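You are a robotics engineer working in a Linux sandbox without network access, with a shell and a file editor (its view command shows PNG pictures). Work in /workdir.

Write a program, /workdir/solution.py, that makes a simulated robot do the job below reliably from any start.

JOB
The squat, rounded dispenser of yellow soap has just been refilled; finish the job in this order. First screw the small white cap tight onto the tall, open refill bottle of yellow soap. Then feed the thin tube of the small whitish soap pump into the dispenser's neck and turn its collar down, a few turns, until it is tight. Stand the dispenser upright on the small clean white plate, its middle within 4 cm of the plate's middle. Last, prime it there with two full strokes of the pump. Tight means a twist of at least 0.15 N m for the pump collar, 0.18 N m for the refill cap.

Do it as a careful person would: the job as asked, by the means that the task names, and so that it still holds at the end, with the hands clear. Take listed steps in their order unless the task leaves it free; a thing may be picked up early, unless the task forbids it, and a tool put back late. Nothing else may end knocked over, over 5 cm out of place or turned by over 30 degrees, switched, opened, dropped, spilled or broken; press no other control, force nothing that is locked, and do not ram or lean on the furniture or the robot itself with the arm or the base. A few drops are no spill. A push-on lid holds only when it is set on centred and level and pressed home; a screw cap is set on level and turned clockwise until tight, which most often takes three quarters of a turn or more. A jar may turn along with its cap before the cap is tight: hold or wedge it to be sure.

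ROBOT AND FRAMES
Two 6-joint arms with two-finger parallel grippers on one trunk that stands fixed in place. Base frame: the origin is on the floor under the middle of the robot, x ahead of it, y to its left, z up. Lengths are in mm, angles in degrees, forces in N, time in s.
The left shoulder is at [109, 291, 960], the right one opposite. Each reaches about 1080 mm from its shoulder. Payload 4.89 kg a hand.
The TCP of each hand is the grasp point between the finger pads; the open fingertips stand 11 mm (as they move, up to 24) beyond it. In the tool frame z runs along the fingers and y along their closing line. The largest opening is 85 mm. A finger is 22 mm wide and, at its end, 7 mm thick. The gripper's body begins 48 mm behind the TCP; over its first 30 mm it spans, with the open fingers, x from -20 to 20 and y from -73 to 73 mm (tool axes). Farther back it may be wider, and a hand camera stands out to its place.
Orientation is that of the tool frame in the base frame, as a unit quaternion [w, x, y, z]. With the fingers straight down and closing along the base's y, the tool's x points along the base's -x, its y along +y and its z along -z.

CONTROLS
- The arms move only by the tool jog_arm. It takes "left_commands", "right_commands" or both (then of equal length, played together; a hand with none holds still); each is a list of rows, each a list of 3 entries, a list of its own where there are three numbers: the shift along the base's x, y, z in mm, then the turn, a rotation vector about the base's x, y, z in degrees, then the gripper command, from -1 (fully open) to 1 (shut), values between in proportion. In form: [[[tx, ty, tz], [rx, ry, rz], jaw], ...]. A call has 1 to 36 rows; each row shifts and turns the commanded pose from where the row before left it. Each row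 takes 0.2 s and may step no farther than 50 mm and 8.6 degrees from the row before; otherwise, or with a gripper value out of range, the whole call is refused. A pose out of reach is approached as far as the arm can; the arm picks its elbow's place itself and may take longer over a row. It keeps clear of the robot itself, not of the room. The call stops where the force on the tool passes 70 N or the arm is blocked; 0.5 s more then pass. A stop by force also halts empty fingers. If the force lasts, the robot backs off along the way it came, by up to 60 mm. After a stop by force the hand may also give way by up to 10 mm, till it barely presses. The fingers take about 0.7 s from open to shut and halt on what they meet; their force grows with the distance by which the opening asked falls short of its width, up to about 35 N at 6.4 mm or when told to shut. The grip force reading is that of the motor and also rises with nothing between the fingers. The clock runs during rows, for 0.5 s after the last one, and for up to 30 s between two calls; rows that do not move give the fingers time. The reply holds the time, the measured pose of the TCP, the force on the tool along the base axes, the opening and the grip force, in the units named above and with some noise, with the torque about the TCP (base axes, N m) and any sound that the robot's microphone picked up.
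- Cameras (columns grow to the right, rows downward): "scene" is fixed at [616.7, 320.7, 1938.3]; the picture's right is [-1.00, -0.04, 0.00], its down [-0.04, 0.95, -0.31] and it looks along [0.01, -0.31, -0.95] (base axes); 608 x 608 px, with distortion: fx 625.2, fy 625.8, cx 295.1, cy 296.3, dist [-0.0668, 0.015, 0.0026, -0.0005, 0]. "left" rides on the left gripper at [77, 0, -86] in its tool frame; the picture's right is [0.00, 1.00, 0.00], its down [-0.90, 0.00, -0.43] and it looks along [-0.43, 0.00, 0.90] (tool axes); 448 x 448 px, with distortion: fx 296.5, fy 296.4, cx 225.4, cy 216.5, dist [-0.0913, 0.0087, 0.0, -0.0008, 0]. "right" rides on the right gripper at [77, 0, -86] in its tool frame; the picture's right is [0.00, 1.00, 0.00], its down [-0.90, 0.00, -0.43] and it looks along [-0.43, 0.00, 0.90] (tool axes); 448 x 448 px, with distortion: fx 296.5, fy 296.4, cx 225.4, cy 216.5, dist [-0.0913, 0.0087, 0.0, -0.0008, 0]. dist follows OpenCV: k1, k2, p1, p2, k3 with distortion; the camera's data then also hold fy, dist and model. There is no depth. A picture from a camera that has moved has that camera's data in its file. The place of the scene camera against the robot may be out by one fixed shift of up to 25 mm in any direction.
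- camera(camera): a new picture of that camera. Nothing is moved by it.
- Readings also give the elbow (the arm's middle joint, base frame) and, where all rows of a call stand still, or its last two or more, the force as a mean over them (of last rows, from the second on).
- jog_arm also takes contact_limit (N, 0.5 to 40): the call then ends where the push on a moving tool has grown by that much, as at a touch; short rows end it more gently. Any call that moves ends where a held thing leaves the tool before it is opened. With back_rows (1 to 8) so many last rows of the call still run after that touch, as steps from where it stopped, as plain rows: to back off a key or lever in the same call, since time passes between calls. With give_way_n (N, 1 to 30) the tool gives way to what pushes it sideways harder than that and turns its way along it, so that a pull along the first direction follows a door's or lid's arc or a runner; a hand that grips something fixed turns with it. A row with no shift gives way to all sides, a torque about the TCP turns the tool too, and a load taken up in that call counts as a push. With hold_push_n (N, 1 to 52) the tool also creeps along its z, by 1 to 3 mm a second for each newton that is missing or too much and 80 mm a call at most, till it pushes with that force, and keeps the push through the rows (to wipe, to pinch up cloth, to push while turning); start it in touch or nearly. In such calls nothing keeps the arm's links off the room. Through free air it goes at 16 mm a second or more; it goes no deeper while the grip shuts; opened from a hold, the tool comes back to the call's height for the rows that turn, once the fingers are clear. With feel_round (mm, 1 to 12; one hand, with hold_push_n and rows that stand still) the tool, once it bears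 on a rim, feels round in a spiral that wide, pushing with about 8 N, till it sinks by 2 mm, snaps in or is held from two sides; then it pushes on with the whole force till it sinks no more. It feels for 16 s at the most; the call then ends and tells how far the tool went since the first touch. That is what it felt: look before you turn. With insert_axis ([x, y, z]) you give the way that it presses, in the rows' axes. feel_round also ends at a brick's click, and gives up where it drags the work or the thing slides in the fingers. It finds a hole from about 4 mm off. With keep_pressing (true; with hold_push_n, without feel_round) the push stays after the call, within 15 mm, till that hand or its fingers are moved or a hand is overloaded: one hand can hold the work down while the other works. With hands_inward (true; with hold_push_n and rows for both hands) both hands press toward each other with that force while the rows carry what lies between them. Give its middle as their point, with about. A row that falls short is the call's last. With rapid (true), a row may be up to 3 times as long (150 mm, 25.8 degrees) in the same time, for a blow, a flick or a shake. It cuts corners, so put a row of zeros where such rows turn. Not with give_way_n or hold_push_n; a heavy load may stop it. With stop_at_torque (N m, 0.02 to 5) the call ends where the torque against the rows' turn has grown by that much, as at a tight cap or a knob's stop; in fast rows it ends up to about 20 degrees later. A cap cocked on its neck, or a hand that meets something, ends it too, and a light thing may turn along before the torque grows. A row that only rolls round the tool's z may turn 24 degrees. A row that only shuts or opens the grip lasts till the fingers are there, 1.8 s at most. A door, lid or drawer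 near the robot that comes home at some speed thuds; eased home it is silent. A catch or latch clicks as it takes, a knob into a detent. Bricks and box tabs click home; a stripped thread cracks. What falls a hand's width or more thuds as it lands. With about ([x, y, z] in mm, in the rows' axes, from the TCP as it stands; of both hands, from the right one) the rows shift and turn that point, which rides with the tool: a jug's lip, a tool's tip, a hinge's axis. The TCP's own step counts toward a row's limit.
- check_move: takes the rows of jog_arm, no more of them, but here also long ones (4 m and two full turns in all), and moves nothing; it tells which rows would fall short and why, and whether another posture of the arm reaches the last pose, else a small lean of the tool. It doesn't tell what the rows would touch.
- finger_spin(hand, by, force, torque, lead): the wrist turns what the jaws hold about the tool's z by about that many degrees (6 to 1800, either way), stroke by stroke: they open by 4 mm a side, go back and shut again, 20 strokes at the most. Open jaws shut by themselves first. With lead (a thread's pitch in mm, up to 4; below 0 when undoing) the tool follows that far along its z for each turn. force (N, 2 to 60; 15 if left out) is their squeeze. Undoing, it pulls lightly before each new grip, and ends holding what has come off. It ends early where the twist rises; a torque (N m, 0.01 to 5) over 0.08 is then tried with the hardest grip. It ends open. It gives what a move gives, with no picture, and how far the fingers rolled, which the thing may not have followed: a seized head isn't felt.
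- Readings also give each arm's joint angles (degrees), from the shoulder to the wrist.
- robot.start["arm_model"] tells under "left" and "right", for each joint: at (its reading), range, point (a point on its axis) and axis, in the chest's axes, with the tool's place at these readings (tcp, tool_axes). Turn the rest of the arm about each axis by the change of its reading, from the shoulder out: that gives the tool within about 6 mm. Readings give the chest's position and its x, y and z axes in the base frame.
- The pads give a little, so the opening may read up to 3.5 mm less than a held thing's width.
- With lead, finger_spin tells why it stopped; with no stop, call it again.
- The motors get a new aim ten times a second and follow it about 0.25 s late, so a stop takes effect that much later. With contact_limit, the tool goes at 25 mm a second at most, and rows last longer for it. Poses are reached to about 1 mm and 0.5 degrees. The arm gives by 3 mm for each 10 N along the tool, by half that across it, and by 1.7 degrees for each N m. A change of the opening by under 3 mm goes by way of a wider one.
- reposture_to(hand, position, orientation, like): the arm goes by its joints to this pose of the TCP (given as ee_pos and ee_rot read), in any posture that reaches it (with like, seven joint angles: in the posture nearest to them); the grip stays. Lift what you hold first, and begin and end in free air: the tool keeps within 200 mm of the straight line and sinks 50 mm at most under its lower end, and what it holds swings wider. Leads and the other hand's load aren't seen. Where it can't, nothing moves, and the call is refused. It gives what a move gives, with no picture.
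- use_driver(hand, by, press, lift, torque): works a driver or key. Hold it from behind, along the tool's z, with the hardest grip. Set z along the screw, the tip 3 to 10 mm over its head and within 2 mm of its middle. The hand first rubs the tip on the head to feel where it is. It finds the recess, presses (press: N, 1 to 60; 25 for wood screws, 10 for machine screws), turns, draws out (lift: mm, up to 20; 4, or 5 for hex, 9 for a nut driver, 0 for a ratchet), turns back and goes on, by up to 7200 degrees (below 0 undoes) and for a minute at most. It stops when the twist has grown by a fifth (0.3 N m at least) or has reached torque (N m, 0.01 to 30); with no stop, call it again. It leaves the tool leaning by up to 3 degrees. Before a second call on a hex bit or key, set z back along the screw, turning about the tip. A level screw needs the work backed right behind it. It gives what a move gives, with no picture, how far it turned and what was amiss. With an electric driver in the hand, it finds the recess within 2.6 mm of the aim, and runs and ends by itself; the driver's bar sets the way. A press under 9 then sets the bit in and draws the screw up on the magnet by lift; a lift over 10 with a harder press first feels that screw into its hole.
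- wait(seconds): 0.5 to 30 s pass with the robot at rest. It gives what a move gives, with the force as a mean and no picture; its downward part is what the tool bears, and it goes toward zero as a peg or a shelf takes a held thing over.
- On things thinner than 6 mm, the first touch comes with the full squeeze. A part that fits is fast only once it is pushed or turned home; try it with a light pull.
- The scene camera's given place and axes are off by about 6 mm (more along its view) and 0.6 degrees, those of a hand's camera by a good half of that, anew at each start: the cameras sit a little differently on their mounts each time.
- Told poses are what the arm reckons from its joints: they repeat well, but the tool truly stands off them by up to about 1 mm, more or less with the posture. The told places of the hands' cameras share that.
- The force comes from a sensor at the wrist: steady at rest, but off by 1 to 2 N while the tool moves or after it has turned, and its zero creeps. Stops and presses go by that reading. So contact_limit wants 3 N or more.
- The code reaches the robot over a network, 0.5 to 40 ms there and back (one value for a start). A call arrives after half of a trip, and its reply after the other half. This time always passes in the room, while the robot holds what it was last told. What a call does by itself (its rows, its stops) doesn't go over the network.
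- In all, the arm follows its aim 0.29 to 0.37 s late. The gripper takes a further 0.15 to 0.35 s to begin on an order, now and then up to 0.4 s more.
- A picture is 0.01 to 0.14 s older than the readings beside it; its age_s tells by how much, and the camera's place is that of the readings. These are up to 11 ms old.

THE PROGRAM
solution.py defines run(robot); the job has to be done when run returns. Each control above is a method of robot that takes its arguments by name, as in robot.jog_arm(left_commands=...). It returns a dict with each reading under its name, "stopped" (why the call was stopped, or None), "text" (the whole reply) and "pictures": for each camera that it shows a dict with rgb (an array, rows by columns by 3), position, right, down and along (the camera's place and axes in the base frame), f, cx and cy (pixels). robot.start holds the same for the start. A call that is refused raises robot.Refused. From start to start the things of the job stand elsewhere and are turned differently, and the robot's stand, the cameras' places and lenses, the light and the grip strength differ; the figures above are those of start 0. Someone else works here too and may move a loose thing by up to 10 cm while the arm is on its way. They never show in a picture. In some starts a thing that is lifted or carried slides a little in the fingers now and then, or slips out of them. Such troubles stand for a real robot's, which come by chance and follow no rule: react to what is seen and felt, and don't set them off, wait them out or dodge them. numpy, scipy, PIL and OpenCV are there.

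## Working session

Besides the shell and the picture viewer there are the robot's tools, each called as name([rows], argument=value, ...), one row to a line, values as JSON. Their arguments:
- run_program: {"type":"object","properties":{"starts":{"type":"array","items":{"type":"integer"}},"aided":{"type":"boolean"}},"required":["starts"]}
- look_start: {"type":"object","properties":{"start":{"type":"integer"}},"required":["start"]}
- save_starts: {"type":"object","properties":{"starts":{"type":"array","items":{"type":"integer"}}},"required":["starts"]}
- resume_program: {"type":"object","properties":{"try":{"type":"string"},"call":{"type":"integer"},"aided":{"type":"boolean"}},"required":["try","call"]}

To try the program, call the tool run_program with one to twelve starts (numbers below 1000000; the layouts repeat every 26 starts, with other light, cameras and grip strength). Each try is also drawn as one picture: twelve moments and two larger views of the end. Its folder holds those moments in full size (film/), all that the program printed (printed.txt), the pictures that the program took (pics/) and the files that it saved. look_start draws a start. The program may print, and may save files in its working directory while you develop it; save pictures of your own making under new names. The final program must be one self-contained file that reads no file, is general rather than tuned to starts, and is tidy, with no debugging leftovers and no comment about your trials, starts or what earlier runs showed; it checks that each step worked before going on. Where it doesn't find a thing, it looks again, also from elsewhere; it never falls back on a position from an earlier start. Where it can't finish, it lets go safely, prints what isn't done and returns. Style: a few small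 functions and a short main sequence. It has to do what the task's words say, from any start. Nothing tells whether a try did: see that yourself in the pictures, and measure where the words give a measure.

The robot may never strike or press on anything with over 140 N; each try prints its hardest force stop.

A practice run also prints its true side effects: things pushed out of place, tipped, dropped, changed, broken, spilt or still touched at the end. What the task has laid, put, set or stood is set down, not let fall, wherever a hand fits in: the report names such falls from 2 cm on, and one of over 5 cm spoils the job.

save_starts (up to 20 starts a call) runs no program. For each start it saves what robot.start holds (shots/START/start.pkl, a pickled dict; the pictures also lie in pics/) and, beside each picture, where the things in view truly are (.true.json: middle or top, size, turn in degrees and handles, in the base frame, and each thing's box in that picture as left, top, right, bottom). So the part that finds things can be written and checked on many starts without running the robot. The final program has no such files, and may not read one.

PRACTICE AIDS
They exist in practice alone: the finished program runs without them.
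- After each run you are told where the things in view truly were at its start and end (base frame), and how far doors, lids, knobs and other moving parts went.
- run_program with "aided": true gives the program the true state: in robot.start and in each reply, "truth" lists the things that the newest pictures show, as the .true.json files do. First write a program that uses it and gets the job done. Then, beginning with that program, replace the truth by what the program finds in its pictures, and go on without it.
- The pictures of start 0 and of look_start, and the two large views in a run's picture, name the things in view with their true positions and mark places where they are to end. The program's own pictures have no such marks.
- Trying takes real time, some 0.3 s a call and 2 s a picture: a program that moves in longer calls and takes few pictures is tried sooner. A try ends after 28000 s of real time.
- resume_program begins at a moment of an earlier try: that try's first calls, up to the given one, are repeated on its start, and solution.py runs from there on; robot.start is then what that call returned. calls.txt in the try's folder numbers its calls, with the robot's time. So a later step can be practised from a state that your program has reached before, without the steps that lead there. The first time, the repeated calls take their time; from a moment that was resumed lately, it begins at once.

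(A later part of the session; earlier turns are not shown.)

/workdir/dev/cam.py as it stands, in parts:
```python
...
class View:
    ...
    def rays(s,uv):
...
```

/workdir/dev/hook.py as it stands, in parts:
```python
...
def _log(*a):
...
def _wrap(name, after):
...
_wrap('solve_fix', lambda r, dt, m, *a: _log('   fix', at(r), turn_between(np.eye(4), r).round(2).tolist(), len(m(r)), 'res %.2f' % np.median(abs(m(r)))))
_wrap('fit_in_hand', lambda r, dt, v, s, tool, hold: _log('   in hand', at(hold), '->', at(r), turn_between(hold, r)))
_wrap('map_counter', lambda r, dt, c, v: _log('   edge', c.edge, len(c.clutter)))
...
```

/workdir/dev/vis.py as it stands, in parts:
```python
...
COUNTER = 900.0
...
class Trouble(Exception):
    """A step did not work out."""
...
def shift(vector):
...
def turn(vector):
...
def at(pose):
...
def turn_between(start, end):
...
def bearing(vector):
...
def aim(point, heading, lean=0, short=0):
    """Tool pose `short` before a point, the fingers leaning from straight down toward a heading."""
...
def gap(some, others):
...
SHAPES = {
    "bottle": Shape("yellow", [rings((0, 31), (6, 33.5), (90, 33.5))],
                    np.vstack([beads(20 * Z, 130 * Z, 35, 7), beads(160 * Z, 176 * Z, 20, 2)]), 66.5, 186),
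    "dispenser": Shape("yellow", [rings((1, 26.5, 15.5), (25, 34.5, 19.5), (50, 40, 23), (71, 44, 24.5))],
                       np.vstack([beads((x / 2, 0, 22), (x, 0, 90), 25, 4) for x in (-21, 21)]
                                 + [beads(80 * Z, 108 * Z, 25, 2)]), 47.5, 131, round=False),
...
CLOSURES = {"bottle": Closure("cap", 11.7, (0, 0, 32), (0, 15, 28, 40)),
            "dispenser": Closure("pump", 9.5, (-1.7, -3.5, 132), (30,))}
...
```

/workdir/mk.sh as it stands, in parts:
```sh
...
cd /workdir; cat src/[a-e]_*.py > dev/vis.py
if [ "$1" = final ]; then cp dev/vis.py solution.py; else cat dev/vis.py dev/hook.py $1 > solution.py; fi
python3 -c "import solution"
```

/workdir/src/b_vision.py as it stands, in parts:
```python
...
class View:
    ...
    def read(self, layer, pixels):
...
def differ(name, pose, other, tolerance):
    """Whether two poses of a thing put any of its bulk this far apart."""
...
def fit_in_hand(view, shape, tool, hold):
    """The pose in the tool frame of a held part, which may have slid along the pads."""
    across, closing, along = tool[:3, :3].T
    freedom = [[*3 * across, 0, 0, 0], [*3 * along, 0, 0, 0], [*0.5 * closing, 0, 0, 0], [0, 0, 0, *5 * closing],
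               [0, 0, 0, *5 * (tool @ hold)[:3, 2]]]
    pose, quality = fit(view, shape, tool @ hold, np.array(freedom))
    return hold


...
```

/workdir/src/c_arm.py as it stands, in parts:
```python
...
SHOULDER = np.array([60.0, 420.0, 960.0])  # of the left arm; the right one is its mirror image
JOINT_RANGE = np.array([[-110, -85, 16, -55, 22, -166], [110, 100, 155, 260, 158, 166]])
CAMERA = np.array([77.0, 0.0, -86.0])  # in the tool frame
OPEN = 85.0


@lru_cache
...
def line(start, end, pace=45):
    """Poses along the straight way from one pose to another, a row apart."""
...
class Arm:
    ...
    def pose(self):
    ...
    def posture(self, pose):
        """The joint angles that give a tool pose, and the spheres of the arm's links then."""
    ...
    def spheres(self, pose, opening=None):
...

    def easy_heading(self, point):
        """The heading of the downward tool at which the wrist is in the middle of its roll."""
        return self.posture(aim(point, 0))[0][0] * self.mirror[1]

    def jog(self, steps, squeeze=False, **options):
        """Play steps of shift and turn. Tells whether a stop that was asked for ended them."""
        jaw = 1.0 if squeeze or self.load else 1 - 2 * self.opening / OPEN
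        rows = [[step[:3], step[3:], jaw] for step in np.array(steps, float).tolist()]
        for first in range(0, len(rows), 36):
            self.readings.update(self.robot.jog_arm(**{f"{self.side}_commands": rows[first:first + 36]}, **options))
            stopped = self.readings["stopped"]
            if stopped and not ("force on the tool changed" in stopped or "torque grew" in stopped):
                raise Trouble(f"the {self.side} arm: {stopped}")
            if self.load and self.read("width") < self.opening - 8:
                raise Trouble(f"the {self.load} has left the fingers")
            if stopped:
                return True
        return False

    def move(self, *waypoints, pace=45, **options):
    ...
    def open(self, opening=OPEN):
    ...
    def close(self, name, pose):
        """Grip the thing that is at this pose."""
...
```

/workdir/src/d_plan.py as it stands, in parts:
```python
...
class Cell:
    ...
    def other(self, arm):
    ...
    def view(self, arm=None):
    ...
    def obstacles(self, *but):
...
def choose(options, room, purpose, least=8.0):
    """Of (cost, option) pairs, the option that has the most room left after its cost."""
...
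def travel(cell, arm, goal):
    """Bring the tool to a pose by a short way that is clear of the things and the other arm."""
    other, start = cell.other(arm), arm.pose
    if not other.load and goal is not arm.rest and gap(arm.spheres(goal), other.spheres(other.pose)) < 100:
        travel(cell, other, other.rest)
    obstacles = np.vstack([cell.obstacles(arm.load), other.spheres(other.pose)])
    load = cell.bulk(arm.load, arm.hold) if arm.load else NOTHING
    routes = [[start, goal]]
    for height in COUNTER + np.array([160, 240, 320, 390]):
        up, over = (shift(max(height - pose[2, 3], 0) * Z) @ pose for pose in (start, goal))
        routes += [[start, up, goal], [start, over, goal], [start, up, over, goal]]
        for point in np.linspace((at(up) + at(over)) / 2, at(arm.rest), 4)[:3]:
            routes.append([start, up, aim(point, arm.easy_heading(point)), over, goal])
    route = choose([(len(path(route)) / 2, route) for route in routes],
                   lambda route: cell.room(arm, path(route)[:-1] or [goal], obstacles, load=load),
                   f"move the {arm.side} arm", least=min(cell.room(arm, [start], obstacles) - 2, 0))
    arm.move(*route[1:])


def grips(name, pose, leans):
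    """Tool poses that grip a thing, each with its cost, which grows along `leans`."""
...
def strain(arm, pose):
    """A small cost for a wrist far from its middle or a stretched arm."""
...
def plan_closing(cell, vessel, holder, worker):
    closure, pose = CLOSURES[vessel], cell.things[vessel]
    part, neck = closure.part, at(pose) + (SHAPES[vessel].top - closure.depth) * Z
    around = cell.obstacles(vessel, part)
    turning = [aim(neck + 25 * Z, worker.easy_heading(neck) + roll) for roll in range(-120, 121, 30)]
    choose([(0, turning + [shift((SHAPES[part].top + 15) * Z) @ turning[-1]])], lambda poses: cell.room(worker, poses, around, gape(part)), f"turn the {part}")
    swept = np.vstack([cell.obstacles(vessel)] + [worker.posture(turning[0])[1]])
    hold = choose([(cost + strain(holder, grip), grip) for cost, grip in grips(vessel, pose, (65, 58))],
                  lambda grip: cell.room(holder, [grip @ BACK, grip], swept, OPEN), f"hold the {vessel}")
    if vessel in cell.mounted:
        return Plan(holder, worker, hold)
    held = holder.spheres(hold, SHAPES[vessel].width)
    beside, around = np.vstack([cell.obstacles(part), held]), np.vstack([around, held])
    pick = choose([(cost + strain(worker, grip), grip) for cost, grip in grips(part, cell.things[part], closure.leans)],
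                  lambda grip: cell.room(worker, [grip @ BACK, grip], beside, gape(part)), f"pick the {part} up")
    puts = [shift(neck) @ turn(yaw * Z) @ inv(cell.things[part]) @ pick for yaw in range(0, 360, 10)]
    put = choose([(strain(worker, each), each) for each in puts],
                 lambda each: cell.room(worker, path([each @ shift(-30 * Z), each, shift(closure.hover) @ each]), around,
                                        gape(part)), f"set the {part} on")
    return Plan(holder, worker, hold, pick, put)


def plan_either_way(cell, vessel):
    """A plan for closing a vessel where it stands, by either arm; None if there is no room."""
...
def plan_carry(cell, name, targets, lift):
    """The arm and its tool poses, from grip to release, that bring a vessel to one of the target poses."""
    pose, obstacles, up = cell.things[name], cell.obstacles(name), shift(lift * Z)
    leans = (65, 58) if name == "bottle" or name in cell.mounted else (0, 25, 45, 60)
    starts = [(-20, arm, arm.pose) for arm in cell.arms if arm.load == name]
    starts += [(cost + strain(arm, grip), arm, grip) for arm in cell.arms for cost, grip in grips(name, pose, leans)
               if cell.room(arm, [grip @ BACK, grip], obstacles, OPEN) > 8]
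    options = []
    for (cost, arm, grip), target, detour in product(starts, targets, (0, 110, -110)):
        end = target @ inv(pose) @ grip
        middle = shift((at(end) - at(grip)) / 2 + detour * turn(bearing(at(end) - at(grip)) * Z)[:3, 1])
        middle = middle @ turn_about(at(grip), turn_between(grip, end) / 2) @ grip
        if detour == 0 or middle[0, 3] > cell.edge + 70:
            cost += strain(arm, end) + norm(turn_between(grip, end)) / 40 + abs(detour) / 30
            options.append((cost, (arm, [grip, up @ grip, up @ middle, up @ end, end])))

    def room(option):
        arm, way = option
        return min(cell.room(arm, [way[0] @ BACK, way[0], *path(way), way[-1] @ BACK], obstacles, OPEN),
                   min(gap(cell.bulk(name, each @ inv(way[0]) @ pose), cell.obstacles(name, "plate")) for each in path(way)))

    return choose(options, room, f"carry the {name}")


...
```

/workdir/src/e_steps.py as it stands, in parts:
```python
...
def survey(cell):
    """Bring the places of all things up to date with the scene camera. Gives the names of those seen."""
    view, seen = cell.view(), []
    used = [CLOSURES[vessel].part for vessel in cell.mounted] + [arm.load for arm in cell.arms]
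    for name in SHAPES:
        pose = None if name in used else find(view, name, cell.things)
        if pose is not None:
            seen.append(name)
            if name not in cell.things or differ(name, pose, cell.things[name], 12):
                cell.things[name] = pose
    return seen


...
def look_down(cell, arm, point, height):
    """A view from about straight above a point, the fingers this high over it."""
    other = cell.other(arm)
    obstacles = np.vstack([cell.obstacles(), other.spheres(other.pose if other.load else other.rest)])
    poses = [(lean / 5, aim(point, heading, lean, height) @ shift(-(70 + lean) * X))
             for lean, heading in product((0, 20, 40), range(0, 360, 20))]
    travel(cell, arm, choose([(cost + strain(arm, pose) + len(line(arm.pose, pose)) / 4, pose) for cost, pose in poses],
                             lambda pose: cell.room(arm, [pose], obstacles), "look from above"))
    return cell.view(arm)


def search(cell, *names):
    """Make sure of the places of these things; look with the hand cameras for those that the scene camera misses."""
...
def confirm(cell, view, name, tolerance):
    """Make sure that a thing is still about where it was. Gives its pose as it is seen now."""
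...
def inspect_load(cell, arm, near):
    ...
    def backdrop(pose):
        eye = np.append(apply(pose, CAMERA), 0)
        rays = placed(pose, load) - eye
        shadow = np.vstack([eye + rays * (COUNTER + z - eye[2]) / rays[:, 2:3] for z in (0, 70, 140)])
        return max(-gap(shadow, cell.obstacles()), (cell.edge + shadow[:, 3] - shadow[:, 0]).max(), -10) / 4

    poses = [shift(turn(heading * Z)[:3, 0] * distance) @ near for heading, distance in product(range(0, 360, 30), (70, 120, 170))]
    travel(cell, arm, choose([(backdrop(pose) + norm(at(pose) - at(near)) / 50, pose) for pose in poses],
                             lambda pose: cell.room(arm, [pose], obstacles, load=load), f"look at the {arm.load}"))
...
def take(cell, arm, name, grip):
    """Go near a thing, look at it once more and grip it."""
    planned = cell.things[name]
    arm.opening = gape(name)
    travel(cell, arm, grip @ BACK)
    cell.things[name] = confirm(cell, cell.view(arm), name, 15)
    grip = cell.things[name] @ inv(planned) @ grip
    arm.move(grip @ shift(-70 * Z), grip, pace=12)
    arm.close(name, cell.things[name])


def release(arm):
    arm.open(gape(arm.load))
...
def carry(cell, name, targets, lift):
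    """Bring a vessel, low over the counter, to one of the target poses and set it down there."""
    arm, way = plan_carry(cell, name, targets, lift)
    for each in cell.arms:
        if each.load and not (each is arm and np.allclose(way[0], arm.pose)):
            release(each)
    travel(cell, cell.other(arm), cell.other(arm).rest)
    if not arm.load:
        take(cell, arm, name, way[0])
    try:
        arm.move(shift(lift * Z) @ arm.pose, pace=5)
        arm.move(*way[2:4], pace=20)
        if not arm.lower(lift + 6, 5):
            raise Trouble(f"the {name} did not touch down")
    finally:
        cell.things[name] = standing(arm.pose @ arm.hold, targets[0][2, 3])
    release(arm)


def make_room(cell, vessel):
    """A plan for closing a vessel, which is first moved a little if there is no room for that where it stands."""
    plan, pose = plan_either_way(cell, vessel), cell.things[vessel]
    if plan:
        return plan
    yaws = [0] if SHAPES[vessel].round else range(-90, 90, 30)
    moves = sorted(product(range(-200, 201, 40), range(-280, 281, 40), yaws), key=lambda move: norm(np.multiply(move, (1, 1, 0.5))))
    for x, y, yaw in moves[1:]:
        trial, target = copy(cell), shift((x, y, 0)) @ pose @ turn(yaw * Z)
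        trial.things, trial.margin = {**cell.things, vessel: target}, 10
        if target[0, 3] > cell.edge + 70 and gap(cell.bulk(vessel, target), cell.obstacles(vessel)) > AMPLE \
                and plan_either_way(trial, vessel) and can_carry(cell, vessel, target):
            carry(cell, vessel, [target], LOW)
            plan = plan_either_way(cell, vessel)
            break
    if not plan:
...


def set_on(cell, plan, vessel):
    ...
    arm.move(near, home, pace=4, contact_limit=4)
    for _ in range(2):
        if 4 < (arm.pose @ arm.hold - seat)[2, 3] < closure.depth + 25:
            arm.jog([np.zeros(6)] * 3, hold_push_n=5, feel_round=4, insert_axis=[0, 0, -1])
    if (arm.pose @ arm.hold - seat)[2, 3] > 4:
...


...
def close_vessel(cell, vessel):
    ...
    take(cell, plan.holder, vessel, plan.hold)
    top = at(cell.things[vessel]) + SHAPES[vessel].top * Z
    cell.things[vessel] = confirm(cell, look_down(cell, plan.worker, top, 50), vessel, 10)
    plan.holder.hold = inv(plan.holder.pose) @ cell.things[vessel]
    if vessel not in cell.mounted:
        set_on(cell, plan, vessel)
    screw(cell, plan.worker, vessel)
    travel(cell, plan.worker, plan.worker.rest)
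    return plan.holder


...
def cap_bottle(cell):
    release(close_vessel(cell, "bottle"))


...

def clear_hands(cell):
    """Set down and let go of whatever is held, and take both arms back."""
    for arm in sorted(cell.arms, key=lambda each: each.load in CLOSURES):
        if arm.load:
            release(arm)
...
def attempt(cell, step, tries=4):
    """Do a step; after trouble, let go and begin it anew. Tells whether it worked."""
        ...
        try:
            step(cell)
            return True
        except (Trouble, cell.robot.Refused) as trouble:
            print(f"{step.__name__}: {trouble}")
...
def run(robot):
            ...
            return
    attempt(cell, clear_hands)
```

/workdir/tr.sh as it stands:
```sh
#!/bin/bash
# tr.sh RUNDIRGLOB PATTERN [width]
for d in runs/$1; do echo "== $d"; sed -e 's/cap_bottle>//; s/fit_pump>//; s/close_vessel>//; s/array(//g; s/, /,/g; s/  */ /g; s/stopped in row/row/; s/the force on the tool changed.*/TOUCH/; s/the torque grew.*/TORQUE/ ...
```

View /workdir/v/a.png

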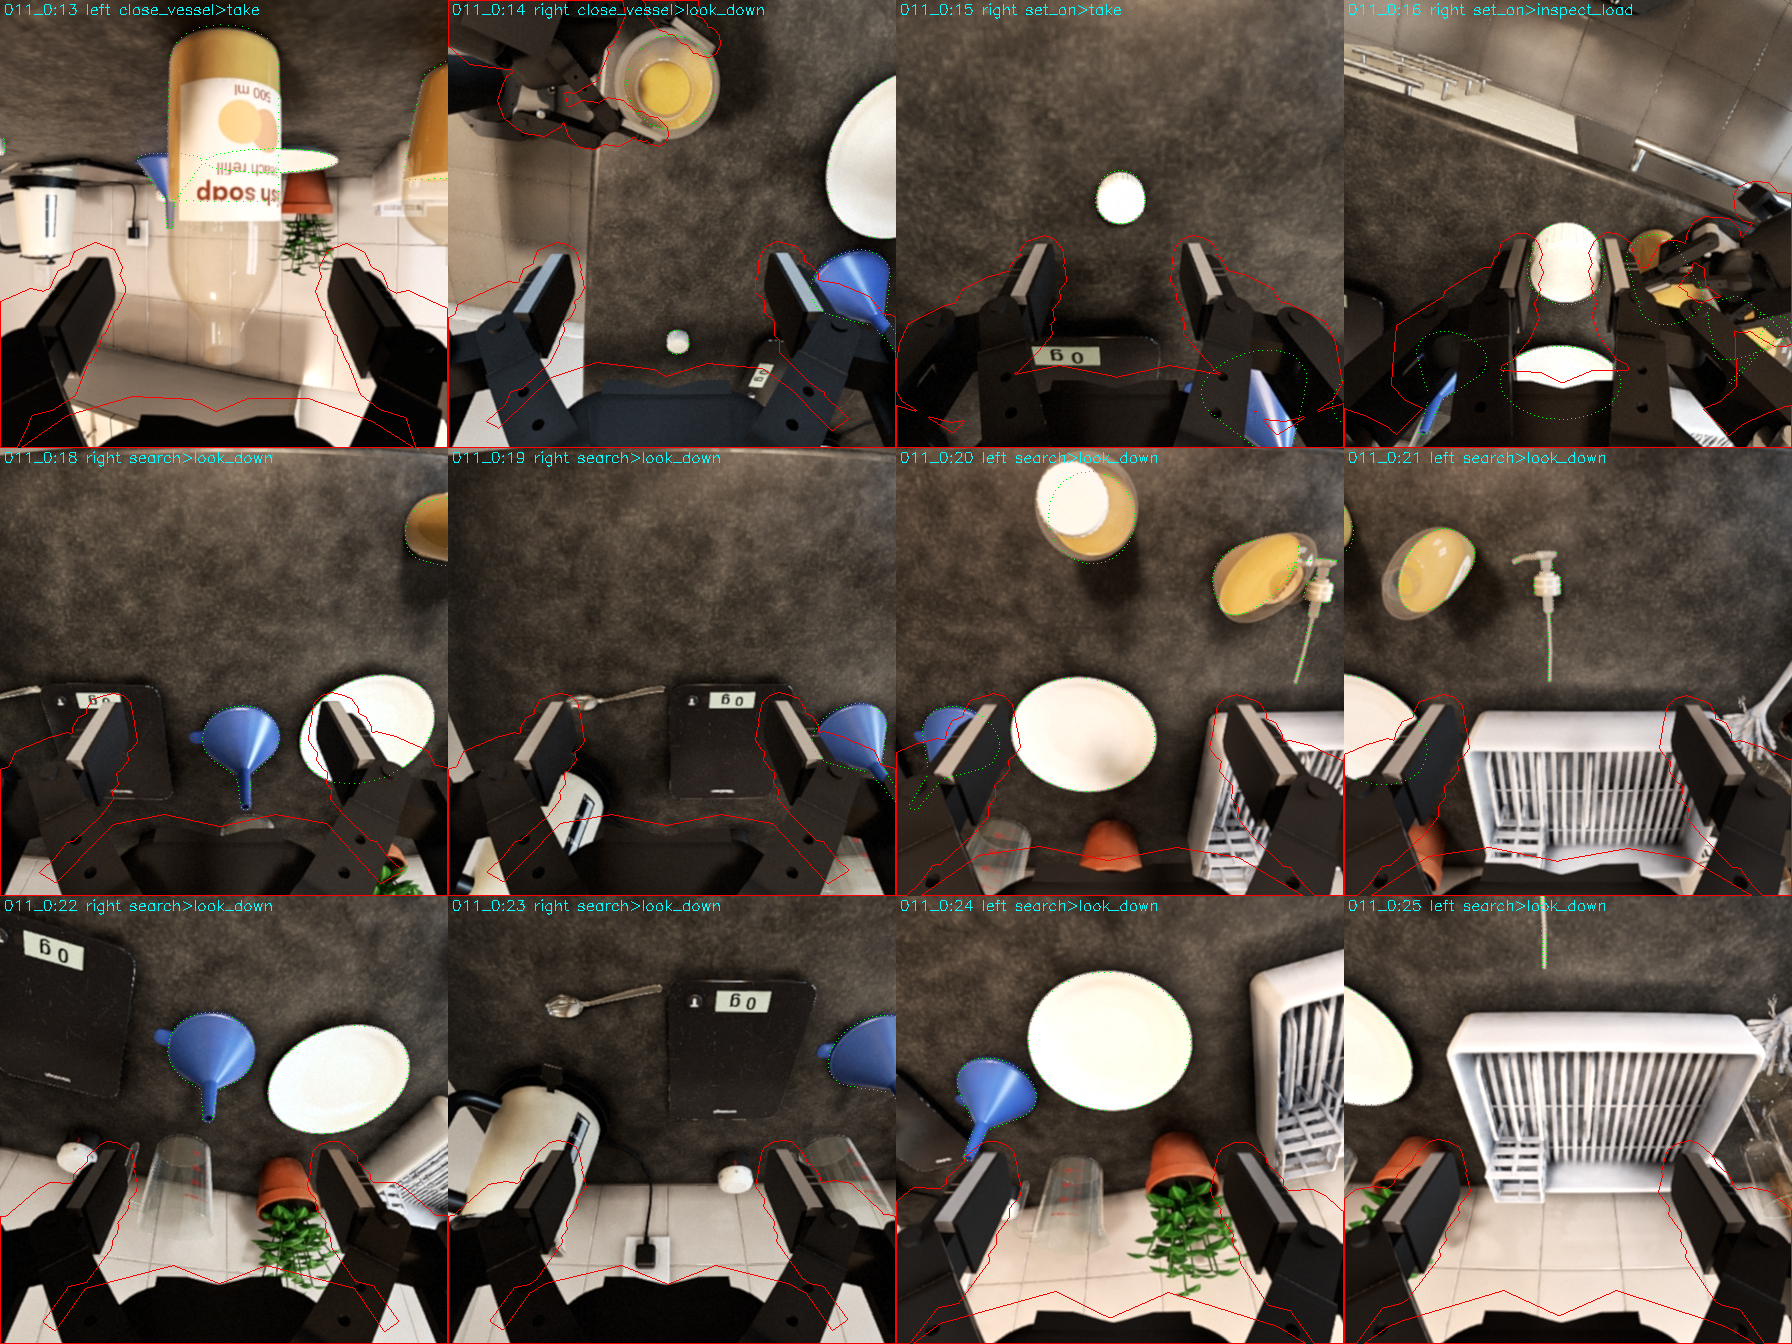

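```bash
cd /workdir && python3 - <<'EOF'
import re
def sub(f,a,b,n=1):
    s=open(f).read(); assert a in s,(f,a); open(f,'w').write(s.replace(a,b) if n==0 else s.replace(a,b,n))
C,D,E,B='src/c_arm.py','src/d_plan.py','src/e_steps.py','src/b_vision.py'
sub(C,'[[-110, -85, 16, -55, 22, -166], [110, 100, 155, 260, 158, 166]]','[[-110, -85, 16, -55, 28, -166], [110, 100, 155, 260, 138, 166]]')
sub(C,'''    def easy_heading(''','''    def zone(self, pose, opening=None):
        """The spheres that the other arm has to keep out of."""
        return np.vstack([self.spheres(pose, opening), self.posture(pose)[1] + (0, 0, 0, 18)])

    def easy_heading(''')
sub(C,'''            stopped = self.readings["stopped"]
            if stopped and not ("force on the tool changed" in stopped or "torque grew" in stopped):
                raise Trouble(f"the {self.side} arm: {stopped}")
            if self.load and self.read("width") < self.opening - 8:
                raise Trouble(f"the {self.load} has left the fingers")
''','''            stopped = self.readings["stopped"]
            if self.load and self.read("width") < self.opening - 8:
                lost, self.load = self.load, None
                raise Trouble(f"the {lost} has left the fingers")
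            if stopped and not any(words in stopped for words in ASKED_STOPS):
                raise Trouble(f"the {self.side} arm: {stopped}")
            if "out of reach" in self.readings["text"]:
                raise Trouble(f"the {self.side} arm fell short")
''')
sub(C,'OPEN = 85.0\n','OPEN = 85.0\nASKED_STOPS = ("force on the tool changed", "torque grew", "it sank")\n')
sub(D,'''    obstacles = np.vstack([cell.obstacles(arm.load), other.spheres(other.pose)])''','''    obstacles = np.vstack([cell.obstacles(arm.load), other.zone(other.pose)])''')
sub(D,'[worker.posture(turning[0])[1]]','[worker.posture(turning[0])[1] + (0, 0, 0, 18)]')
sub(D,'held = holder.spheres(','held = holder.zone(')
sub(D,'''    starts = [(-20, arm, arm.pose) for arm in cell.arms if arm.load == name]
    starts += [(cost + strain(arm, grip), arm, grip) for arm in cell.arms for cost, grip in grips(name, pose, leans)
               if''','''    starts = [(cost + strain(arm, grip), arm, grip) for arm in cell.arms for cost, grip in grips(name, pose, leans)
              if''')
sub(E,'other.spheres(other.pose if other.load else other.rest)','other.zone(other.pose if other.load else other.rest)')
sub(E,'other.spheres(other.pose)','other.zone(other.pose)')
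sub(E,'''            seen.append(name)
            if name not in cell.things or differ(name, pose, cell.things[name], 12):
                cell.things[name] = pose
''','''            seen.append(name)
            cell.things[name] = pose
''')
sub(E,'''        shadow = np.vstack([eye + rays * (COUNTER + z - eye[2]) / rays[:, 2:3] for z in (0, 70, 140)])
        return max(-gap(shadow, cell.obstacles()), (cell.edge + shadow[:, 3] - shadow[:, 0]).max(), -10) / 4

    poses = [shift(turn(heading * Z)[:3, 0] * distance) @ near for heading, distance in product(range(0, 360, 30), (70, 120, 170))]
    travel(cell, arm, choose([(backdrop(pose) + norm(at(pose) - at(near)) / 50, pose) for pose in poses],''',
'''        shadow = np.vstack([eye + rays * (COUNTER + z - eye[2]) / np.minimum(rays[:, 2:3], -1) for z in (0, 70, 140)])
        beyond = abs(shadow[:, 0] - cell.edge - 250) + shadow[:, 3] - 250
        return max(-gap(shadow, cell.obstacles()), beyond.max(), -10) / 4

    poses = [shift(turn(heading * Z)[:3, 0] * distance) @ pose for pose in (near, aim(at(near), bearing(near[:3, 1]) - 90))
             for heading, distance in product(range(0, 360, 30), (70, 120, 170))]
    travel(cell, arm, choose([(backdrop(pose) + len(line(near, pose)), pose) for pose in poses if pose[0, 3] > cell.edge + 50],''')
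sub(E,'''    cell.things[name] = confirm(cell, cell.view(arm), name, 15)
    grip = cell.things[name] @ inv(planned) @ grip
''','''    seen = confirm(cell, cell.view(arm), name, 9)
    if name not in CLOSURES:
        cell.things[name], grip = seen, seen @ inv(planned) @ grip
''')
sub(E,'''    arm.close(name, cell.things[name])

''','''    arm.close(name, cell.things[name])
    cell.things[name] = arm.pose @ arm.hold

''')
sub(E,'''    for each in cell.arms:
        if each.load and not (each is arm and np.allclose(way[0], arm.pose)):
            release(each)
    travel(cell, cell.other(arm), cell.other(arm).rest)
    if not arm.load:
        take(cell, arm, name, way[0])
''','''    travel(cell, cell.other(arm), cell.other(arm).rest)
    take(cell, arm, name, way[0])
''')
sub(E,'''            plan = plan_either_way(cell, vessel)
            break''','''            clear_hands(cell)
            search(cell, vessel)
            plan = plan_either_way(cell, vessel)
            break''')
sub(E,'''    top = at(cell.things[vessel]) + SHAPES[vessel].top * Z
    cell.things[vessel] = confirm(cell, look_down(cell, plan.worker, top, 50), vessel, 10)
    plan.holder.hold = inv(plan.holder.pose) @ cell.things[vessel]
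''','''    top = at(cell.things[vessel]) + SHAPES[vessel].top * Z
    look_down(cell, plan.worker, top, 50)
''')
sub(E,'''    travel(cell, plan.worker, plan.worker.rest)
    return plan.holder
''','')
sub(E,'release(close_vessel(cell, "bottle"))','close_vessel(cell, "bottle")')
sub(E,'''    for _ in range(2):
        if 4 <''','''    for radius in (3, 6):
        if 4 <''')
sub(E,'feel_round=4','feel_round=radius')
sub(E,'''            step(cell)
            return True''','''            step(cell)
            clear_hands(cell)
            return True''')
sub(E,'''    attempt(cell, clear_hands)
''','')
sub('dev/hook.py',"_wrap('fit_in_hand', lambda r, dt, v, s, tool, hold: _log('   in hand', at(hold), '->', at(r), turn_between(hold, r)))","""_fih = fit_in_hand
def fit_in_hand(v, s, tool, hold):
    r = _fih(v, s, tool, hold); _log('   in hand', at(hold), '->', at(r), turn_between(hold, r)); return hold""")
sub(B,'''np.array(freedom))
    return hold''','''np.array(freedom))
    return inv(tool) @ pose''')
EOF
./mk.sh && python3 dev/fake.py
```

```text
0 None sim 294 pics 27 cpu 1.9 dis[120. -40.]/-60(18s) dis[ 112. -136.]/-39(23s)
1 None sim 278 pics 27 cpu 1.4 dis[-40.  -0.]/59(18s) dis[251. -52.]/-60(22s)
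2 None sim 254 pics 25 cpu 1.0 dis[288. -21.]/-2(22s)
3 None sim 270 pics 25 cpu 1.1 dis[342.  -3.]/51(23s)
4 None sim 260 pics 25 cpu 1.0 dis[175. -96.]/-8(22s)
5 None sim 270 pics 25 cpu 1.1 dis[183. 103.]/-2(22s)
6 None sim 277 pics 27 cpu 1.4 dis[  0. -40.]/60(17s) dis[ 188. -117.]/113(24s)
7 None sim 288 pics 27 cpu 1.3 dis[  0. -40.]/30(17s) dis[ 165. -107.]/-17(21s)
8 None sim 271 pics 25 cpu 1.1 dis[208. 125.]/-67(22s)
9 None sim 274 pics 27 cpu 1.3 dis[ 40. -80.]/-59(18s) dis[ 244. -106.]/-28(21s)
10 None sim 234 pics 28 cpu 2.9 dis[  0. -40.]/-29(17s) !!stand_on_plate: there is no room to carry the dispenser !!Not done: stand the dispenser on the plate; prime the pump with two strokes
11 None sim 230 pics 28 cpu 3.0 dis[-0. -0.]/60(18s) !!stand_on_plate: there is no room to carry the dispenser !!Not done: stand the dispenser on the plate; prime the pump with two strokes
12 None sim 255 pics 25 cpu 1.1 dis[246. -64.]/-62(22s)
13 None sim 276 pics 27 cpu 1.3 dis[ 40. -40.]/-60(19s) dis[242. -87.]/-40(22s)
14 None sim 286 pics 27 cpu 1.5 bot[-40.  -0.]/0(19s) dis[ 227. -106.]/-27(23s)
15 None sim 231 pics 28 cpu 3.3 dis[-40.   0.]/-30(18s) !!stand_on_plate: there is no room to carry the dispenser !!Not done: stand the dispenser on the plate; prime the pump with two strokes
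16 None sim 270 pics 25 cpu 1.2 dis[ 232. -108.]/25(22s)
17 None sim 253 pics 25 cpu 1.3 dis[197. -40.]/83(23s)
18 None sim 140 pics 23 cpu 1.3 dis[40.  0.]/30(17s) !!fit_pump: there is no room to move the right arm !!Not done: screw the pump into the dispenser; stand the dispenser on the plate; prime the pump with two strokes
19 None sim 254 pics 25 cpu 1.1 dis[313. 121.]/-3(23s)
20 None sim 255 pics 25 cpu 1.1 dis[220. -57.]/-101(22s)
21 None sim 271 pics 25 cpu 1.1 dis[215. -43.]/22(21s)
22 None sim 275 pics 27 cpu 1.3 dis[ 40. -40.]/29(16s) dis[ 274. -121.]/-24(22s)
23 None sim 293 pics 27 cpu 1.6 dis[-40.  40.]/-60(18s) dis[194.  28.]/-64(21s)
24 None sim 277 pics 27 cpu 1.5 dis[ -0. -40.]/60(17s) dis[ 263. -103.]/133(24s)
25 None sim 279 pics 27 cpu 1.4 dis[ 40. -80.]/29(17s) dis[ 287. -119.]/110(24s)
```

run_program(starts=[0,3,12,14], aided=true)

```text
start 0: the program ran to its end; ended at 323 s after 167 calls; force stops 0; side effects: none; picture: runs/013_start0/film.png
truly, at the start (base frame, mm): soap refill bottle middle [658.0, 108.0, 993.0], turned -138.0 degrees; soap dispenser middle [708.0, 256.0, 965.0], turned 139.0 degrees; side plate top [940.0, 80.0, 906.0], turned -90.0 degrees; soap pump middle [703.0, 351.0, 912.0], slid to -0.0 (shut 0.0, open 11.0); pump collar middle [785.0, 358.0, 914.0], turned -89.0 degrees
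truly, at the end (base frame, mm): soap refill bottle middle [657.0, 106.0, 993.0], turned -139.0 degrees; soap dispenser middle [941.0, 80.0, 972.0], turned 40.0 degrees; side plate top [940.0, 80.0, 906.0], turned -90.0 degrees; soap pump middle [938.0, 84.0, 1062.0], slid to -0.0 (shut 0.0, open 11.0)
truly, parts that move: soap pump slides from 0 (shut) to 11 (open) mm: -0 at the start, -0 to 11 on the way, -0 at the end; dishwasher program dial turns from 0 (shut) to 240 (open) degrees: 0 at the start, 0 to 0 on the way, 0 at the end; dishwasher power button slides from 0 (shut) to 2 (open) mm: -0 at the start, -0 to -0 on the way, -0 at the end; dishwasher start button slides from 0 (shut) to 2 (open) mm: -0 at the start, -0 to -0 on the way, -0 at the end; kitchen scale tare button slides from 0 (shut) to 2 (open) mm: -0 at the start, -0 to -0 on the way, -0 at the end; top right drawer unit drawer slides from 0 (shut) to 575 (open) mm: 0 at the start, 0 to 0 on the way, 0 at the end; kettle switch turns from 0 (shut) to 14 (open) degrees: 0 at the start, 0 to 0 on the way, 0 at the end; dial turns from 0 (shut) to 355 (open) degrees: 0 at the start, 0 to 0 on the way, 0 at the end
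sim time 323.1

start 3: the program ran to its end; ended at 315 s after 161 calls; force stops 0; side effects: none; picture: runs/013_start3/film.png
truly, at the start (base frame, mm): soap refill bottle middle [619.0, -219.0, 993.0], turned 34.0 degrees; soap dispenser middle [498.0, 33.0, 965.0], turned -91.0 degrees; side plate top [840.0, 30.0, 906.0], turned -90.0 degrees; soap pump middle [603.0, 301.0, 912.0], slid to -0.0 (shut 0.0, open 11.0); refill cap middle [630.0, -300.0, 909.0], turned -90.0 degrees
truly, at the end (base frame, mm): soap refill bottle middle [619.0, -220.0, 993.0], turned 35.0 degrees; soap dispenser middle [839.0, 31.0, 972.0], turned -39.0 degrees; side plate top [840.0, 30.0, 906.0], turned -90.0 degrees; soap pump middle [834.0, 29.0, 1062.0], slid to -0.0 (shut 0.0, open 11.0); refill cap middle [619.0, -220.0, 1079.0], turned -99.0 degrees
truly, parts that move: soap pump slides from 0 (shut) to 11 (open) mm: -0 at the start, -0 to 11 on the way, -0 at the end; dishwasher program dial turns from 0 (shut) to 240 (open) degrees: 0 at the start, 0 to 0 on the way, 0 at the end; dishwasher power button slides from 0 (shut) to 2 (open) mm: -0 at the start, -0 to -0 on the way, -0 at the end; kitchen scale tare button slides from 0 (shut) to 2 (open) mm: -0 at the start, -0 to -0 on the way, -0 at the end; top right drawer unit drawer slides from 0 (shut) to 575 (open) mm: 0 at the start, 0 to 0 on the way, 0 at the end; kettle switch turns from 0 (shut) to 14 (open) degrees: 0 at the start, 0 to 0 on the way, 0 at the end; dial turns from 0 (shut) to 355 (open) degrees: 0 at the start, 0 to 0 on the way, 0 at the end
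sim time 315.2

start 12: the program ran to its end; ended at 289 s after 152 calls; force stops 0; side effects: none; picture: runs/013_start12/film.png
truly, at the start (base frame, mm): soap refill bottle middle [615.0, -222.0, 993.0], turned 111.0 degrees; soap dispenser middle [516.0, 122.0, 965.0], turned 62.0 degrees; side plate top [762.0, 58.0, 906.0], turned -14.0 degrees; soap pump middle [603.0, 301.0, 912.0], slid to -0.0 (shut 0.0, open 11.0)
truly, at the end (base frame, mm): soap refill bottle middle [615.0, -222.0, 993.0], turned 111.0 degrees; soap dispenser middle [760.0, 57.0, 972.0], turned -1.0 degrees; side plate top [762.0, 58.0, 906.0], turned -14.0 degrees; soap pump middle [765.0, 59.0, 1062.0], slid to -0.0 (shut 0.0, open 11.0); refill cap middle [615.0, -222.0, 1079.0], turned 109.0 degrees
truly, parts that move: soap pump slides from 0 (shut) to 11 (open) mm: -0 at the start, -0 to 11 on the way, -0 at the end; dishwasher program dial turns from 0 (shut) to 240 (open) degrees: 0 at the start, 0 to 0 on the way, 0 at the end; dishwasher power button slides from 0 (shut) to 2 (open) mm: -0 at the start, -0 to -0 on the way, -0 at the end; kitchen scale tare button slides from 0 (shut) to 2 (open) mm: -0 at the start, -0 to -0 on the way, -0 at the end; top right drawer unit drawer slides from 0 (shut) to 575 (open) mm: 0 at the start, 0 to 0 on the way, 0 at the end; kettle switch turns from 0 (shut) to 14 (open) degrees: 0 at the start, 0 to 0 on the way, 0 at the end; kettle lid turns from 0 (shut) to 82 (open) degrees: -0 at the start, -0 to -0 on the way, -0 at the end; second right drawer unit drawer slides from 0 (shut) to 575 (open) mm: 0 at the start, 0 to 0 on the way, 0 at the end
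sim time 288.6

start 14: the program ran to its end; ended at 299 s after 151 calls; force stops 0; side effects: none; picture: runs/013_start14/film.png
truly, at the start (base frame, mm): soap refill bottle middle [708.0, -349.0, 993.0], turned 171.0 degrees; soap dispenser middle [653.0, 220.0, 965.0], turned 68.0 degrees; side plate top [880.0, 114.0, 906.0], turned -107.0 degrees; soap pump middle [653.0, 351.0, 912.0], slid to -0.0 (shut 0.0, open 11.0)
truly, at the end (base frame, mm): soap refill bottle middle [708.0, -350.0, 993.0], turned 171.0 degrees; soap dispenser middle [880.0, 113.0, 972.0], turned 40.0 degrees; side plate top [880.0, 114.0, 906.0], turned -107.0 degrees; soap pump middle [880.0, 118.0, 1062.0], slid to -0.0 (shut 0.0, open 11.0); refill cap middle [708.0, -350.0, 1079.0], turned -70.0 degrees
truly, parts that move: soap pump slides from 0 (shut) to 11 (open) mm: -0 at the start, -0 to 11 on the way, -0 at the end; dishwasher program dial turns from 0 (shut) to 240 (open) degrees: 0 at the start, 0 to 0 on the way, 0 at the end; dishwasher power button slides from 0 (shut) to 2 (open) mm: -0 at the start, -0 to -0 on the way, -0 at the end; dishwasher start button slides from 0 (shut) to 2 (open) mm: -0 at the start, -0 to -0 on the way, -0 at the end; kitchen scale tare button slides from 0 (shut) to 2 (open) mm: -0 at the start, -0 to -0 on the way, -0 at the end; kettle switch turns from 0 (shut) to 14 (open) degrees: 0 at the start, 0 to 0 on the way, 0 at the end; top right drawer unit drawer slides from 0 (shut) to 575 (open) mm: 0 at the start, 0 to 0 on the way, 0 at the end; kettle lid turns from 0 (shut) to 82 (open) degrees: -0 at the start, -0 to -0 on the way, -0 at the end
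sim time 298.7
```

```bash
cd /workdir && ./tr.sh '013_start3' 'set_on|screw|carry|prime|in hand' 175 | grep -v -E 'PIC|screw>(move|open|close)' | sed 's/ w [0-9.]*//' 
```

```text
== runs/013_start3
 49.9 r set_on>take>travel>move 16 [615.6,-344.5,1000.0] F [0.7,0.6,1.1] Mz 0.02 j7 -93.3 
 52.4 r set_on>take>move 9 [626.8,-307.7,928.6] F [0.7,0.4,1.4] Mz 0.01 j7 -89.1 
 53.9 r set_on>take>close 1 [626.7,-307.8,928.7] F [0.7,0.6,1.3] Mz 0.01 j7 -89.1 
 56.0 r set_on>move 7 [616.9,-344.2,999.7] F [0.8,0.3,0.7] Mz 0.02 j7 -93.9 cap err [ 0.1 -0.3 0. ] [-90.0,0] 
 60.1 r set_on>inspect_load>travel>move 17 [730.2,-163.7,1135.5] F [1.8,-0.4,0.2] Mz -0.02 j7 -144.9 cap err [ 3.9 -1.4 9.3] [-8.0,28] 
 60.1 in hand [ 6.3 0. 29.2] -> [ 5.3 1. 28.5] [ 0.1 -0.4 0.3]
 62.5 r set_on>travel>move 8 [626.2,-223.2,1135.0] F [2.3,0.7,1.7] Mz 0.09 j7 -156.6 cap err [-0. 0.3 -0.7] [-10.0,0] 
 65.5 r set_on>move 13 [626.4,-223.2,1102.7] F [0.0,-0.3,0.9] Mz -0.05 j7 -156.8 cap err [-0.1 0.4 0. ] [-10.0,0] row 12 (right hand): TOUCH
 66.8 r set_on>open 1 [626.4,-223.2,1102.7] F [0.0,-0.3,0.6] Mz -0.01 j7 -156.8 
 68.2 r set_on>move 4 [638.9,-229.2,1129.1] F [-0.1,-0.2,-0.2] Mz -0.02 j7 -157.3 
 71.5 r screw>travel>move 13 [619.7,-219.6,1126.1] F [-0.8,-0.9,-0.9] Mz 0.03 j7 -90.0 
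 78.3 r screw>roll 16 [618.9,-219.4,1101.6] F [-2.7,0.7,3.4] Mz 0.06 j7 89.8 cap err [-0.1 0.7 28. ] [171.0,0] 
 83.9 r screw>roll 9 [618.4,-219.6,1123.8] F [-0.2,-0.1,-1.5] Mz 0.0 j7 -90.1 
 90.7 r screw>roll 16 [618.7,-219.5,1099.2] F [-2.4,0.3,2.6] Mz 0.06 j7 89.7 cap err [-0.3 0.5 28.1] [-8.0,0] 
 96.2 r screw>roll 9 [618.5,-219.6,1121.4] F [-0.5,-1.1,-1.6] Mz -0.01 j7 -90.2 
 102.0 r screw>roll 16 [618.8,-219.7,1098.2] F [-2.0,1.0,-1.3] Mz -0.31 j7 -3.1 cap err [-0.2 0.3 27. ] [-95.0,0] row 10 (right hand): TORQUE
 103.2 r screw>snug>open 1 [618.9,-219.6,1098.1] F [-1.5,-0.6,-1.9] Mz 0.02 j7 -3.7 
 104.7 r screw>snug>close 1 [618.9,-219.8,1098.2] F [-1.2,-0.9,-1.3] Mz 0.0 j7 -3.7 
 105.9 r screw>snug 3 [618.8,-219.8,1098.1] F [-1.5,-1.1,-1.2] Mz 0.36 j7 -2.4 cap err [-0.2 0.2 27. ] [-97.0,0] 
 107.2 r screw>snug 3 [618.9,-219.9,1098.1] F [-1.5,-0.3,-2.0] Mz 0.35 j7 -0.5 cap err [-0.1 0.1 27. ] [-98.0,0] 
 108.5 r screw>snug 3 [619.0,-219.9,1098.1] F [-1.8,-0.6,-1.6] Mz 0.34 j7 1.6 cap err [ 0. 0.1 28. ] [-100.0,0] 
 109.7 r screw>snug 3 [619.1,-220.0,1098.1] F [-1.1,-1.4,-1.5] Mz 0.53 j7 3.3 cap err [ 0.1 0. 28. ] [-101.0,0] 
 137.6 l set_on>take>travel>move 9 [577.5,306.5,996.0] F [0.3,-2.3,0.4] Mz 0.15 j7 -1.5 
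 140.2 l set_on>take>move 9 [618.8,306.7,927.0] F [0.2,-2.5,0.5] Mz 0.15 j7 -0.7 
 142.3 l set_on>take>close 1 [618.8,306.6,926.9] F [0.2,-2.5,0.5] Mz 0.14 j7 -0.7 
 144.3 l set_on>move 7 [578.6,305.6,996.2] F [0.6,-1.7,0.0] Mz 0.08 j7 -0.8 pump err [ 0.3 -0.2 -0.3] [[1.0,0.03,-0.01],-0.0] 
 148.5 l set_on>inspect_load>travel>move 16 [673.1,45.1,1176.0] F [1.2,4.8,2.8] Mz 0.08 j7 55.4 pump err [-0.1 0.4 -0.8] [[0.0,0.0,-1.0],-0.0] 
 148.5 in hand [-12.4 0. 22. ] -> [-10.4 0.7 19.8] [ 3.1 0.9 -1.8]
 150.5 l set_on>travel>move 6 [498.1,42.7,1174.7] F [1.3,5.1,3.1] Mz 0.08 j7 58.1 pump err [-0.4 -1.3 -0. ] [[-0.01,-0.02,-1.0],-0.0] 
 157.8 l set_on>move 36 [503.8,45.4,1051.3] F [-0.1,0.3,0.7] Mz 0.01 j7 57.6 pump err [-0.7 -1.6 -0.4] [[-0.01,-0.02,-1.0],-0.0] row 34 (left hand): TOUCH
 167.5 l set_on 3 [500.9,43.5,1044.5] F [0.6,0.1,0.4] Mz 0.0 j7 55.6 pump err [-0.8 -1.2 -0.3] [[0.01,0.0,-1.0],-0.0] row 3 (left hand): it sank and bears again,or is h
 169.4 l set_on>open 1 [500.9,43.4,1044.5] F [-0.1,0.4,-0.2] Mz 0.02 j7 55.6 
 171.3 l set_on>move 6 [520.9,87.7,1073.0] F [-0.4,-0.2,-0.2] Mz 0.02 j7 48.8 
 176.0 l screw>travel>move 20 [497.0,32.0,1099.2] F [-0.2,-5.7,-3.6] Mz 0.05 j7 -11.7 
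 182.0 l screw>roll 7 [496.2,32.4,1048.9] F [-1.8,-5.2,3.3] Mz 0.11 j7 -89.8 pump err [-0.8 -0.5 26.8] [[0.0,0.0,-1.0],-0.0] 
 188.1 l screw>roll 9 [496.6,32.7,1095.6] F [-1.8,-4.2,-2.4] Mz -0.03 j7 90.2 
 195.1 l screw>roll 16 [496.7,32.4,1047.6] F [-3.0,-7.3,3.7] Mz 0.1 j7 -89.8 pump err [-0.3 -0.6 27.4] [[0.0,0.0,-1.0],-0.0] 
 201.1 l screw>roll 9 [497.0,33.8,1093.7] F [-1.7,-4.5,-2.0] Mz -0.03 j7 90.2 
 208.3 l screw>roll 16 [496.8,33.0,1046.3] F [-2.2,-4.7,4.2] Mz 0.12 j7 -90.4 pump err [-0.2 -0. 27.2] [[0.0,0.0,-1.0],-0.0] 
 214.1 l screw>roll 9 [497.1,32.4,1092.6] F [-2.0,-3.8,-2.5] Mz -0.03 j7 89.7 
 220.8 l screw>roll 15 [497.0,32.9,1045.0] F [-0.8,-4.9,-3.2] Mz -0.23 j7 -9.8 pump err [ 0. -0.1 26.9] [[0.0,0.0,-1.0],-0.0] row 10 (left hand): TORQUE
 222.3 l screw>snug>open 1 [497.0,32.9,1045.1] F [-0.5,-5.4,-3.7] Mz 0.05 j7 -9.2 
 223.5 l screw>snug>close 1 [497.0,33.0,1045.1] F [-0.4,-5.6,-3.6] Mz 0.04 j7 -9.2 
 224.8 l screw>snug 3 [497.1,32.9,1045.1] F [-0.1,-5.8,-4.2] Mz 0.33 j7 -10.9 pump err [ 0.1 -0.1 27.1] [[0.0,0.0,-1.0],-0.0] 
 226.1 l screw>snug 3 [497.1,32.9,1045.1] F [-0.7,-5.9,-4.0] Mz 0.32 j7 -12.6 pump err [ 0.1 -0.1 27.1] [[0.0,0.0,-1.0],-0.0] 
 227.3 l screw>snug 3 [497.2,32.9,1045.1] F [-0.4,-5.7,-4.1] Mz 0.31 j7 -14.9 pump err [ 0.2 -0.1 27.1] [[0.0,0.0,-1.0],-0.0] 
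 228.6 l screw>snug 3 [497.2,32.9,1045.1] F [-0.3,-5.9,-3.9] Mz 0.28 j7 -16.6 pump err [ 0.2 -0.1 27.1] [[0.0,0.0,-1.0],-0.0] 
 229.9 l screw>snug 3 [497.1,33.0,1045.1] F [-1.1,-4.7,-4.1] Mz 0.25 j7 -18.7 pump err [ 0.1 -0. 27.1] [[0.0,0.0,-1.0],-0.0] 
 231.1 l screw>snug 3 [497.1,33.0,1045.1] F [-0.2,-6.1,-4.2] Mz 0.28 j7 -20.9 pump err [ 0.1 -0. 27.1] [[0.0,0.0,-1.0],-0.0] 
 232.4 l screw>snug 3 [497.1,33.1,1045.1] F [-1.0,-5.2,-4.1] Mz 0.22 j7 -22.5 pump err [ 0.1 0.1 27.1] [[0.0,0.0,-1.0],-0.0] 
 233.7 l screw>snug 3 [497.1,32.9,1045.1] F [0.4,-6.0,-4.6] Mz 0.16 j7 -24.8 pump err [ 0.1 -0.1 27.1] [[0.0,0.0,-1.0],-0.0] 
 234.9 l screw>snug 3 [497.0,32.9,1045.1] F [-0.6,-6.1,-4.6] Mz 0.4 j7 -26.5 pump err [ 0. -0.1 27.1] [[0.0,0.0,-1.0],-0.0] 
 236.2 l screw>snug 3 [497.0,33.1,1045.1] F [-0.7,-4.9,-4.5] Mz 0.44 j7 -28.4 pump err [ 0. 0. 27.1] [[0.0,0.0,-1.0],-0.0] 
 251.1 r stand_on_plate>carry>travel>move 3 [370.3,-450.3,1199.9] F [-1.4,0.0,-1.7] Mz 0.02 j7 -30.6 
 255.0 l stand_on_plate>carry>take>travel>move 16 [503.3,110.4,1022.7] F [1.3,-5.4,-0.8] Mz -0.21 j7 -106.1 
 257.6 l stand_on_plate>carry>take>move 9 [496.4,43.6,978.5] F [1.1,-4.9,-1.2] Mz -0.18 j7 -91.2 
 259.7 l stand_on_plate>carry>take>close 1 [496.5,43.6,978.7] F [1.1,-5.8,-1.2] Mz -0.18 j7 -90.8 
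 261.9 l stand_on_plate>carry>move 8 [496.7,43.4,1007.3] F [1.6,-5.7,-4.0] Mz -0.28 j7 -90.7 dispenser err [-0.2 0. 0.6] [-94.0,0] 
 266.6 l stand_on_plate>carry>move 20 [830.5,36.5,1012.3] F [-0.2,-7.3,-4.0] Mz 0.68 j7 -16.8 dispenser err [-0.7 -0. 0.6] [-39.0,1] 
 270.7 l stand_on_plate>carry>lower>move 20 [830.4,36.8,984.8] F [0.8,0.2,-0.1] Mz -0.01 j7 -16.8 dispenser err [-0.5 0.3 0.1] [-39.0,0] row 18 (left hand): TOUCH
 272.1 l stand_on_plate>carry>release>open 1 [830.4,36.8,984.8] F [-0.1,0.2,0.2] Mz -0.01 j7 -16.8 
 274.4 l stand_on_plate>carry>release>move 8 [778.6,80.3,1026.9] F [1.0,-0.6,-0.1] Mz -0.03 j7 -18.9 
 283.1 l prime>travel>move 15 [744.2,64.5,1111.6] F [0.4,-0.3,-0.8] Mz 0.01 j7 -2.2 
 285.7 l prime>move 9 [832.4,33.6,1111.6] F [0.1,0.1,-0.8] Mz -0.02 j7 -2.1 
 288.8 l prime>lower>move 17 [832.3,33.6,1093.1] F [0.1,-0.4,1.0] Mz 0.05 j7 -2.0 row 13 (left hand): TOUCH
 290.3 l prime>stroke_pump>move 4 [832.8,33.7,1097.6] F [-0.1,-0.4,0.1] Mz 0.03 j7 -2.1 
 292.5 l prime>stroke_pump>move 8 [832.0,33.7,1082.9] F [1.1,0.0,12.9] Mz 0.0 j7 -2.1 
 293.8 l prime>stroke_pump 3 [831.8,34.0,1081.6] F [0.8,-0.3,14.5] Mz 0.04 j7 -2.1 
 295.1 l prime>stroke_pump 3 [831.7,34.0,1081.4] F [1.0,0.0,15.5] Mz 0.01 j7 -2.0 
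 296.3 l prime>stroke_pump 3 [831.5,34.0,1081.3] F [1.3,0.0,18.9] Mz 0.01 j7 -2.0 
 298.8 l prime>stroke_pump 9 [832.2,33.9,1099.1] F [-0.3,-0.1,-1.0] Mz 0.01 j7 -2.1 
 300.1 l prime>stroke_pump>move 3 [831.8,33.8,1098.1] F [0.1,0.1,-0.3] Mz -0.01 j7 -2.1 
 302.3 l prime>stroke_pump>move 8 [831.9,33.6,1082.9] F [-0.4,0.3,12.7] Mz 0.05 j7 -2.0 
 303.6 l prime>stroke_pump 3 [832.1,33.9,1081.5] F [-0.5,0.0,14.3] Mz 0.03 j7 -2.1 
 304.9 l prime>stroke_pump 3 [832.1,33.9,1081.3] F [-0.4,0.0,16.1] Mz 0.04 j7 -2.1 
 306.1 l prime>stroke_pump 3 [831.8,33.5,1081.2] F [0.2,0.6,18.9] Mz 0.02 j7 -2.0 
 308.6 l prime>stroke_pump 9 [832.7,33.0,1099.1] F [0.0,0.3,-0.9] Mz -0.03 j7 -2.0 
 310.3 l prime>move 5 [779.9,52.5,1175.6] F [-0.4,-0.3,-0.6] Mz 0.04 j7 -2.2 
```

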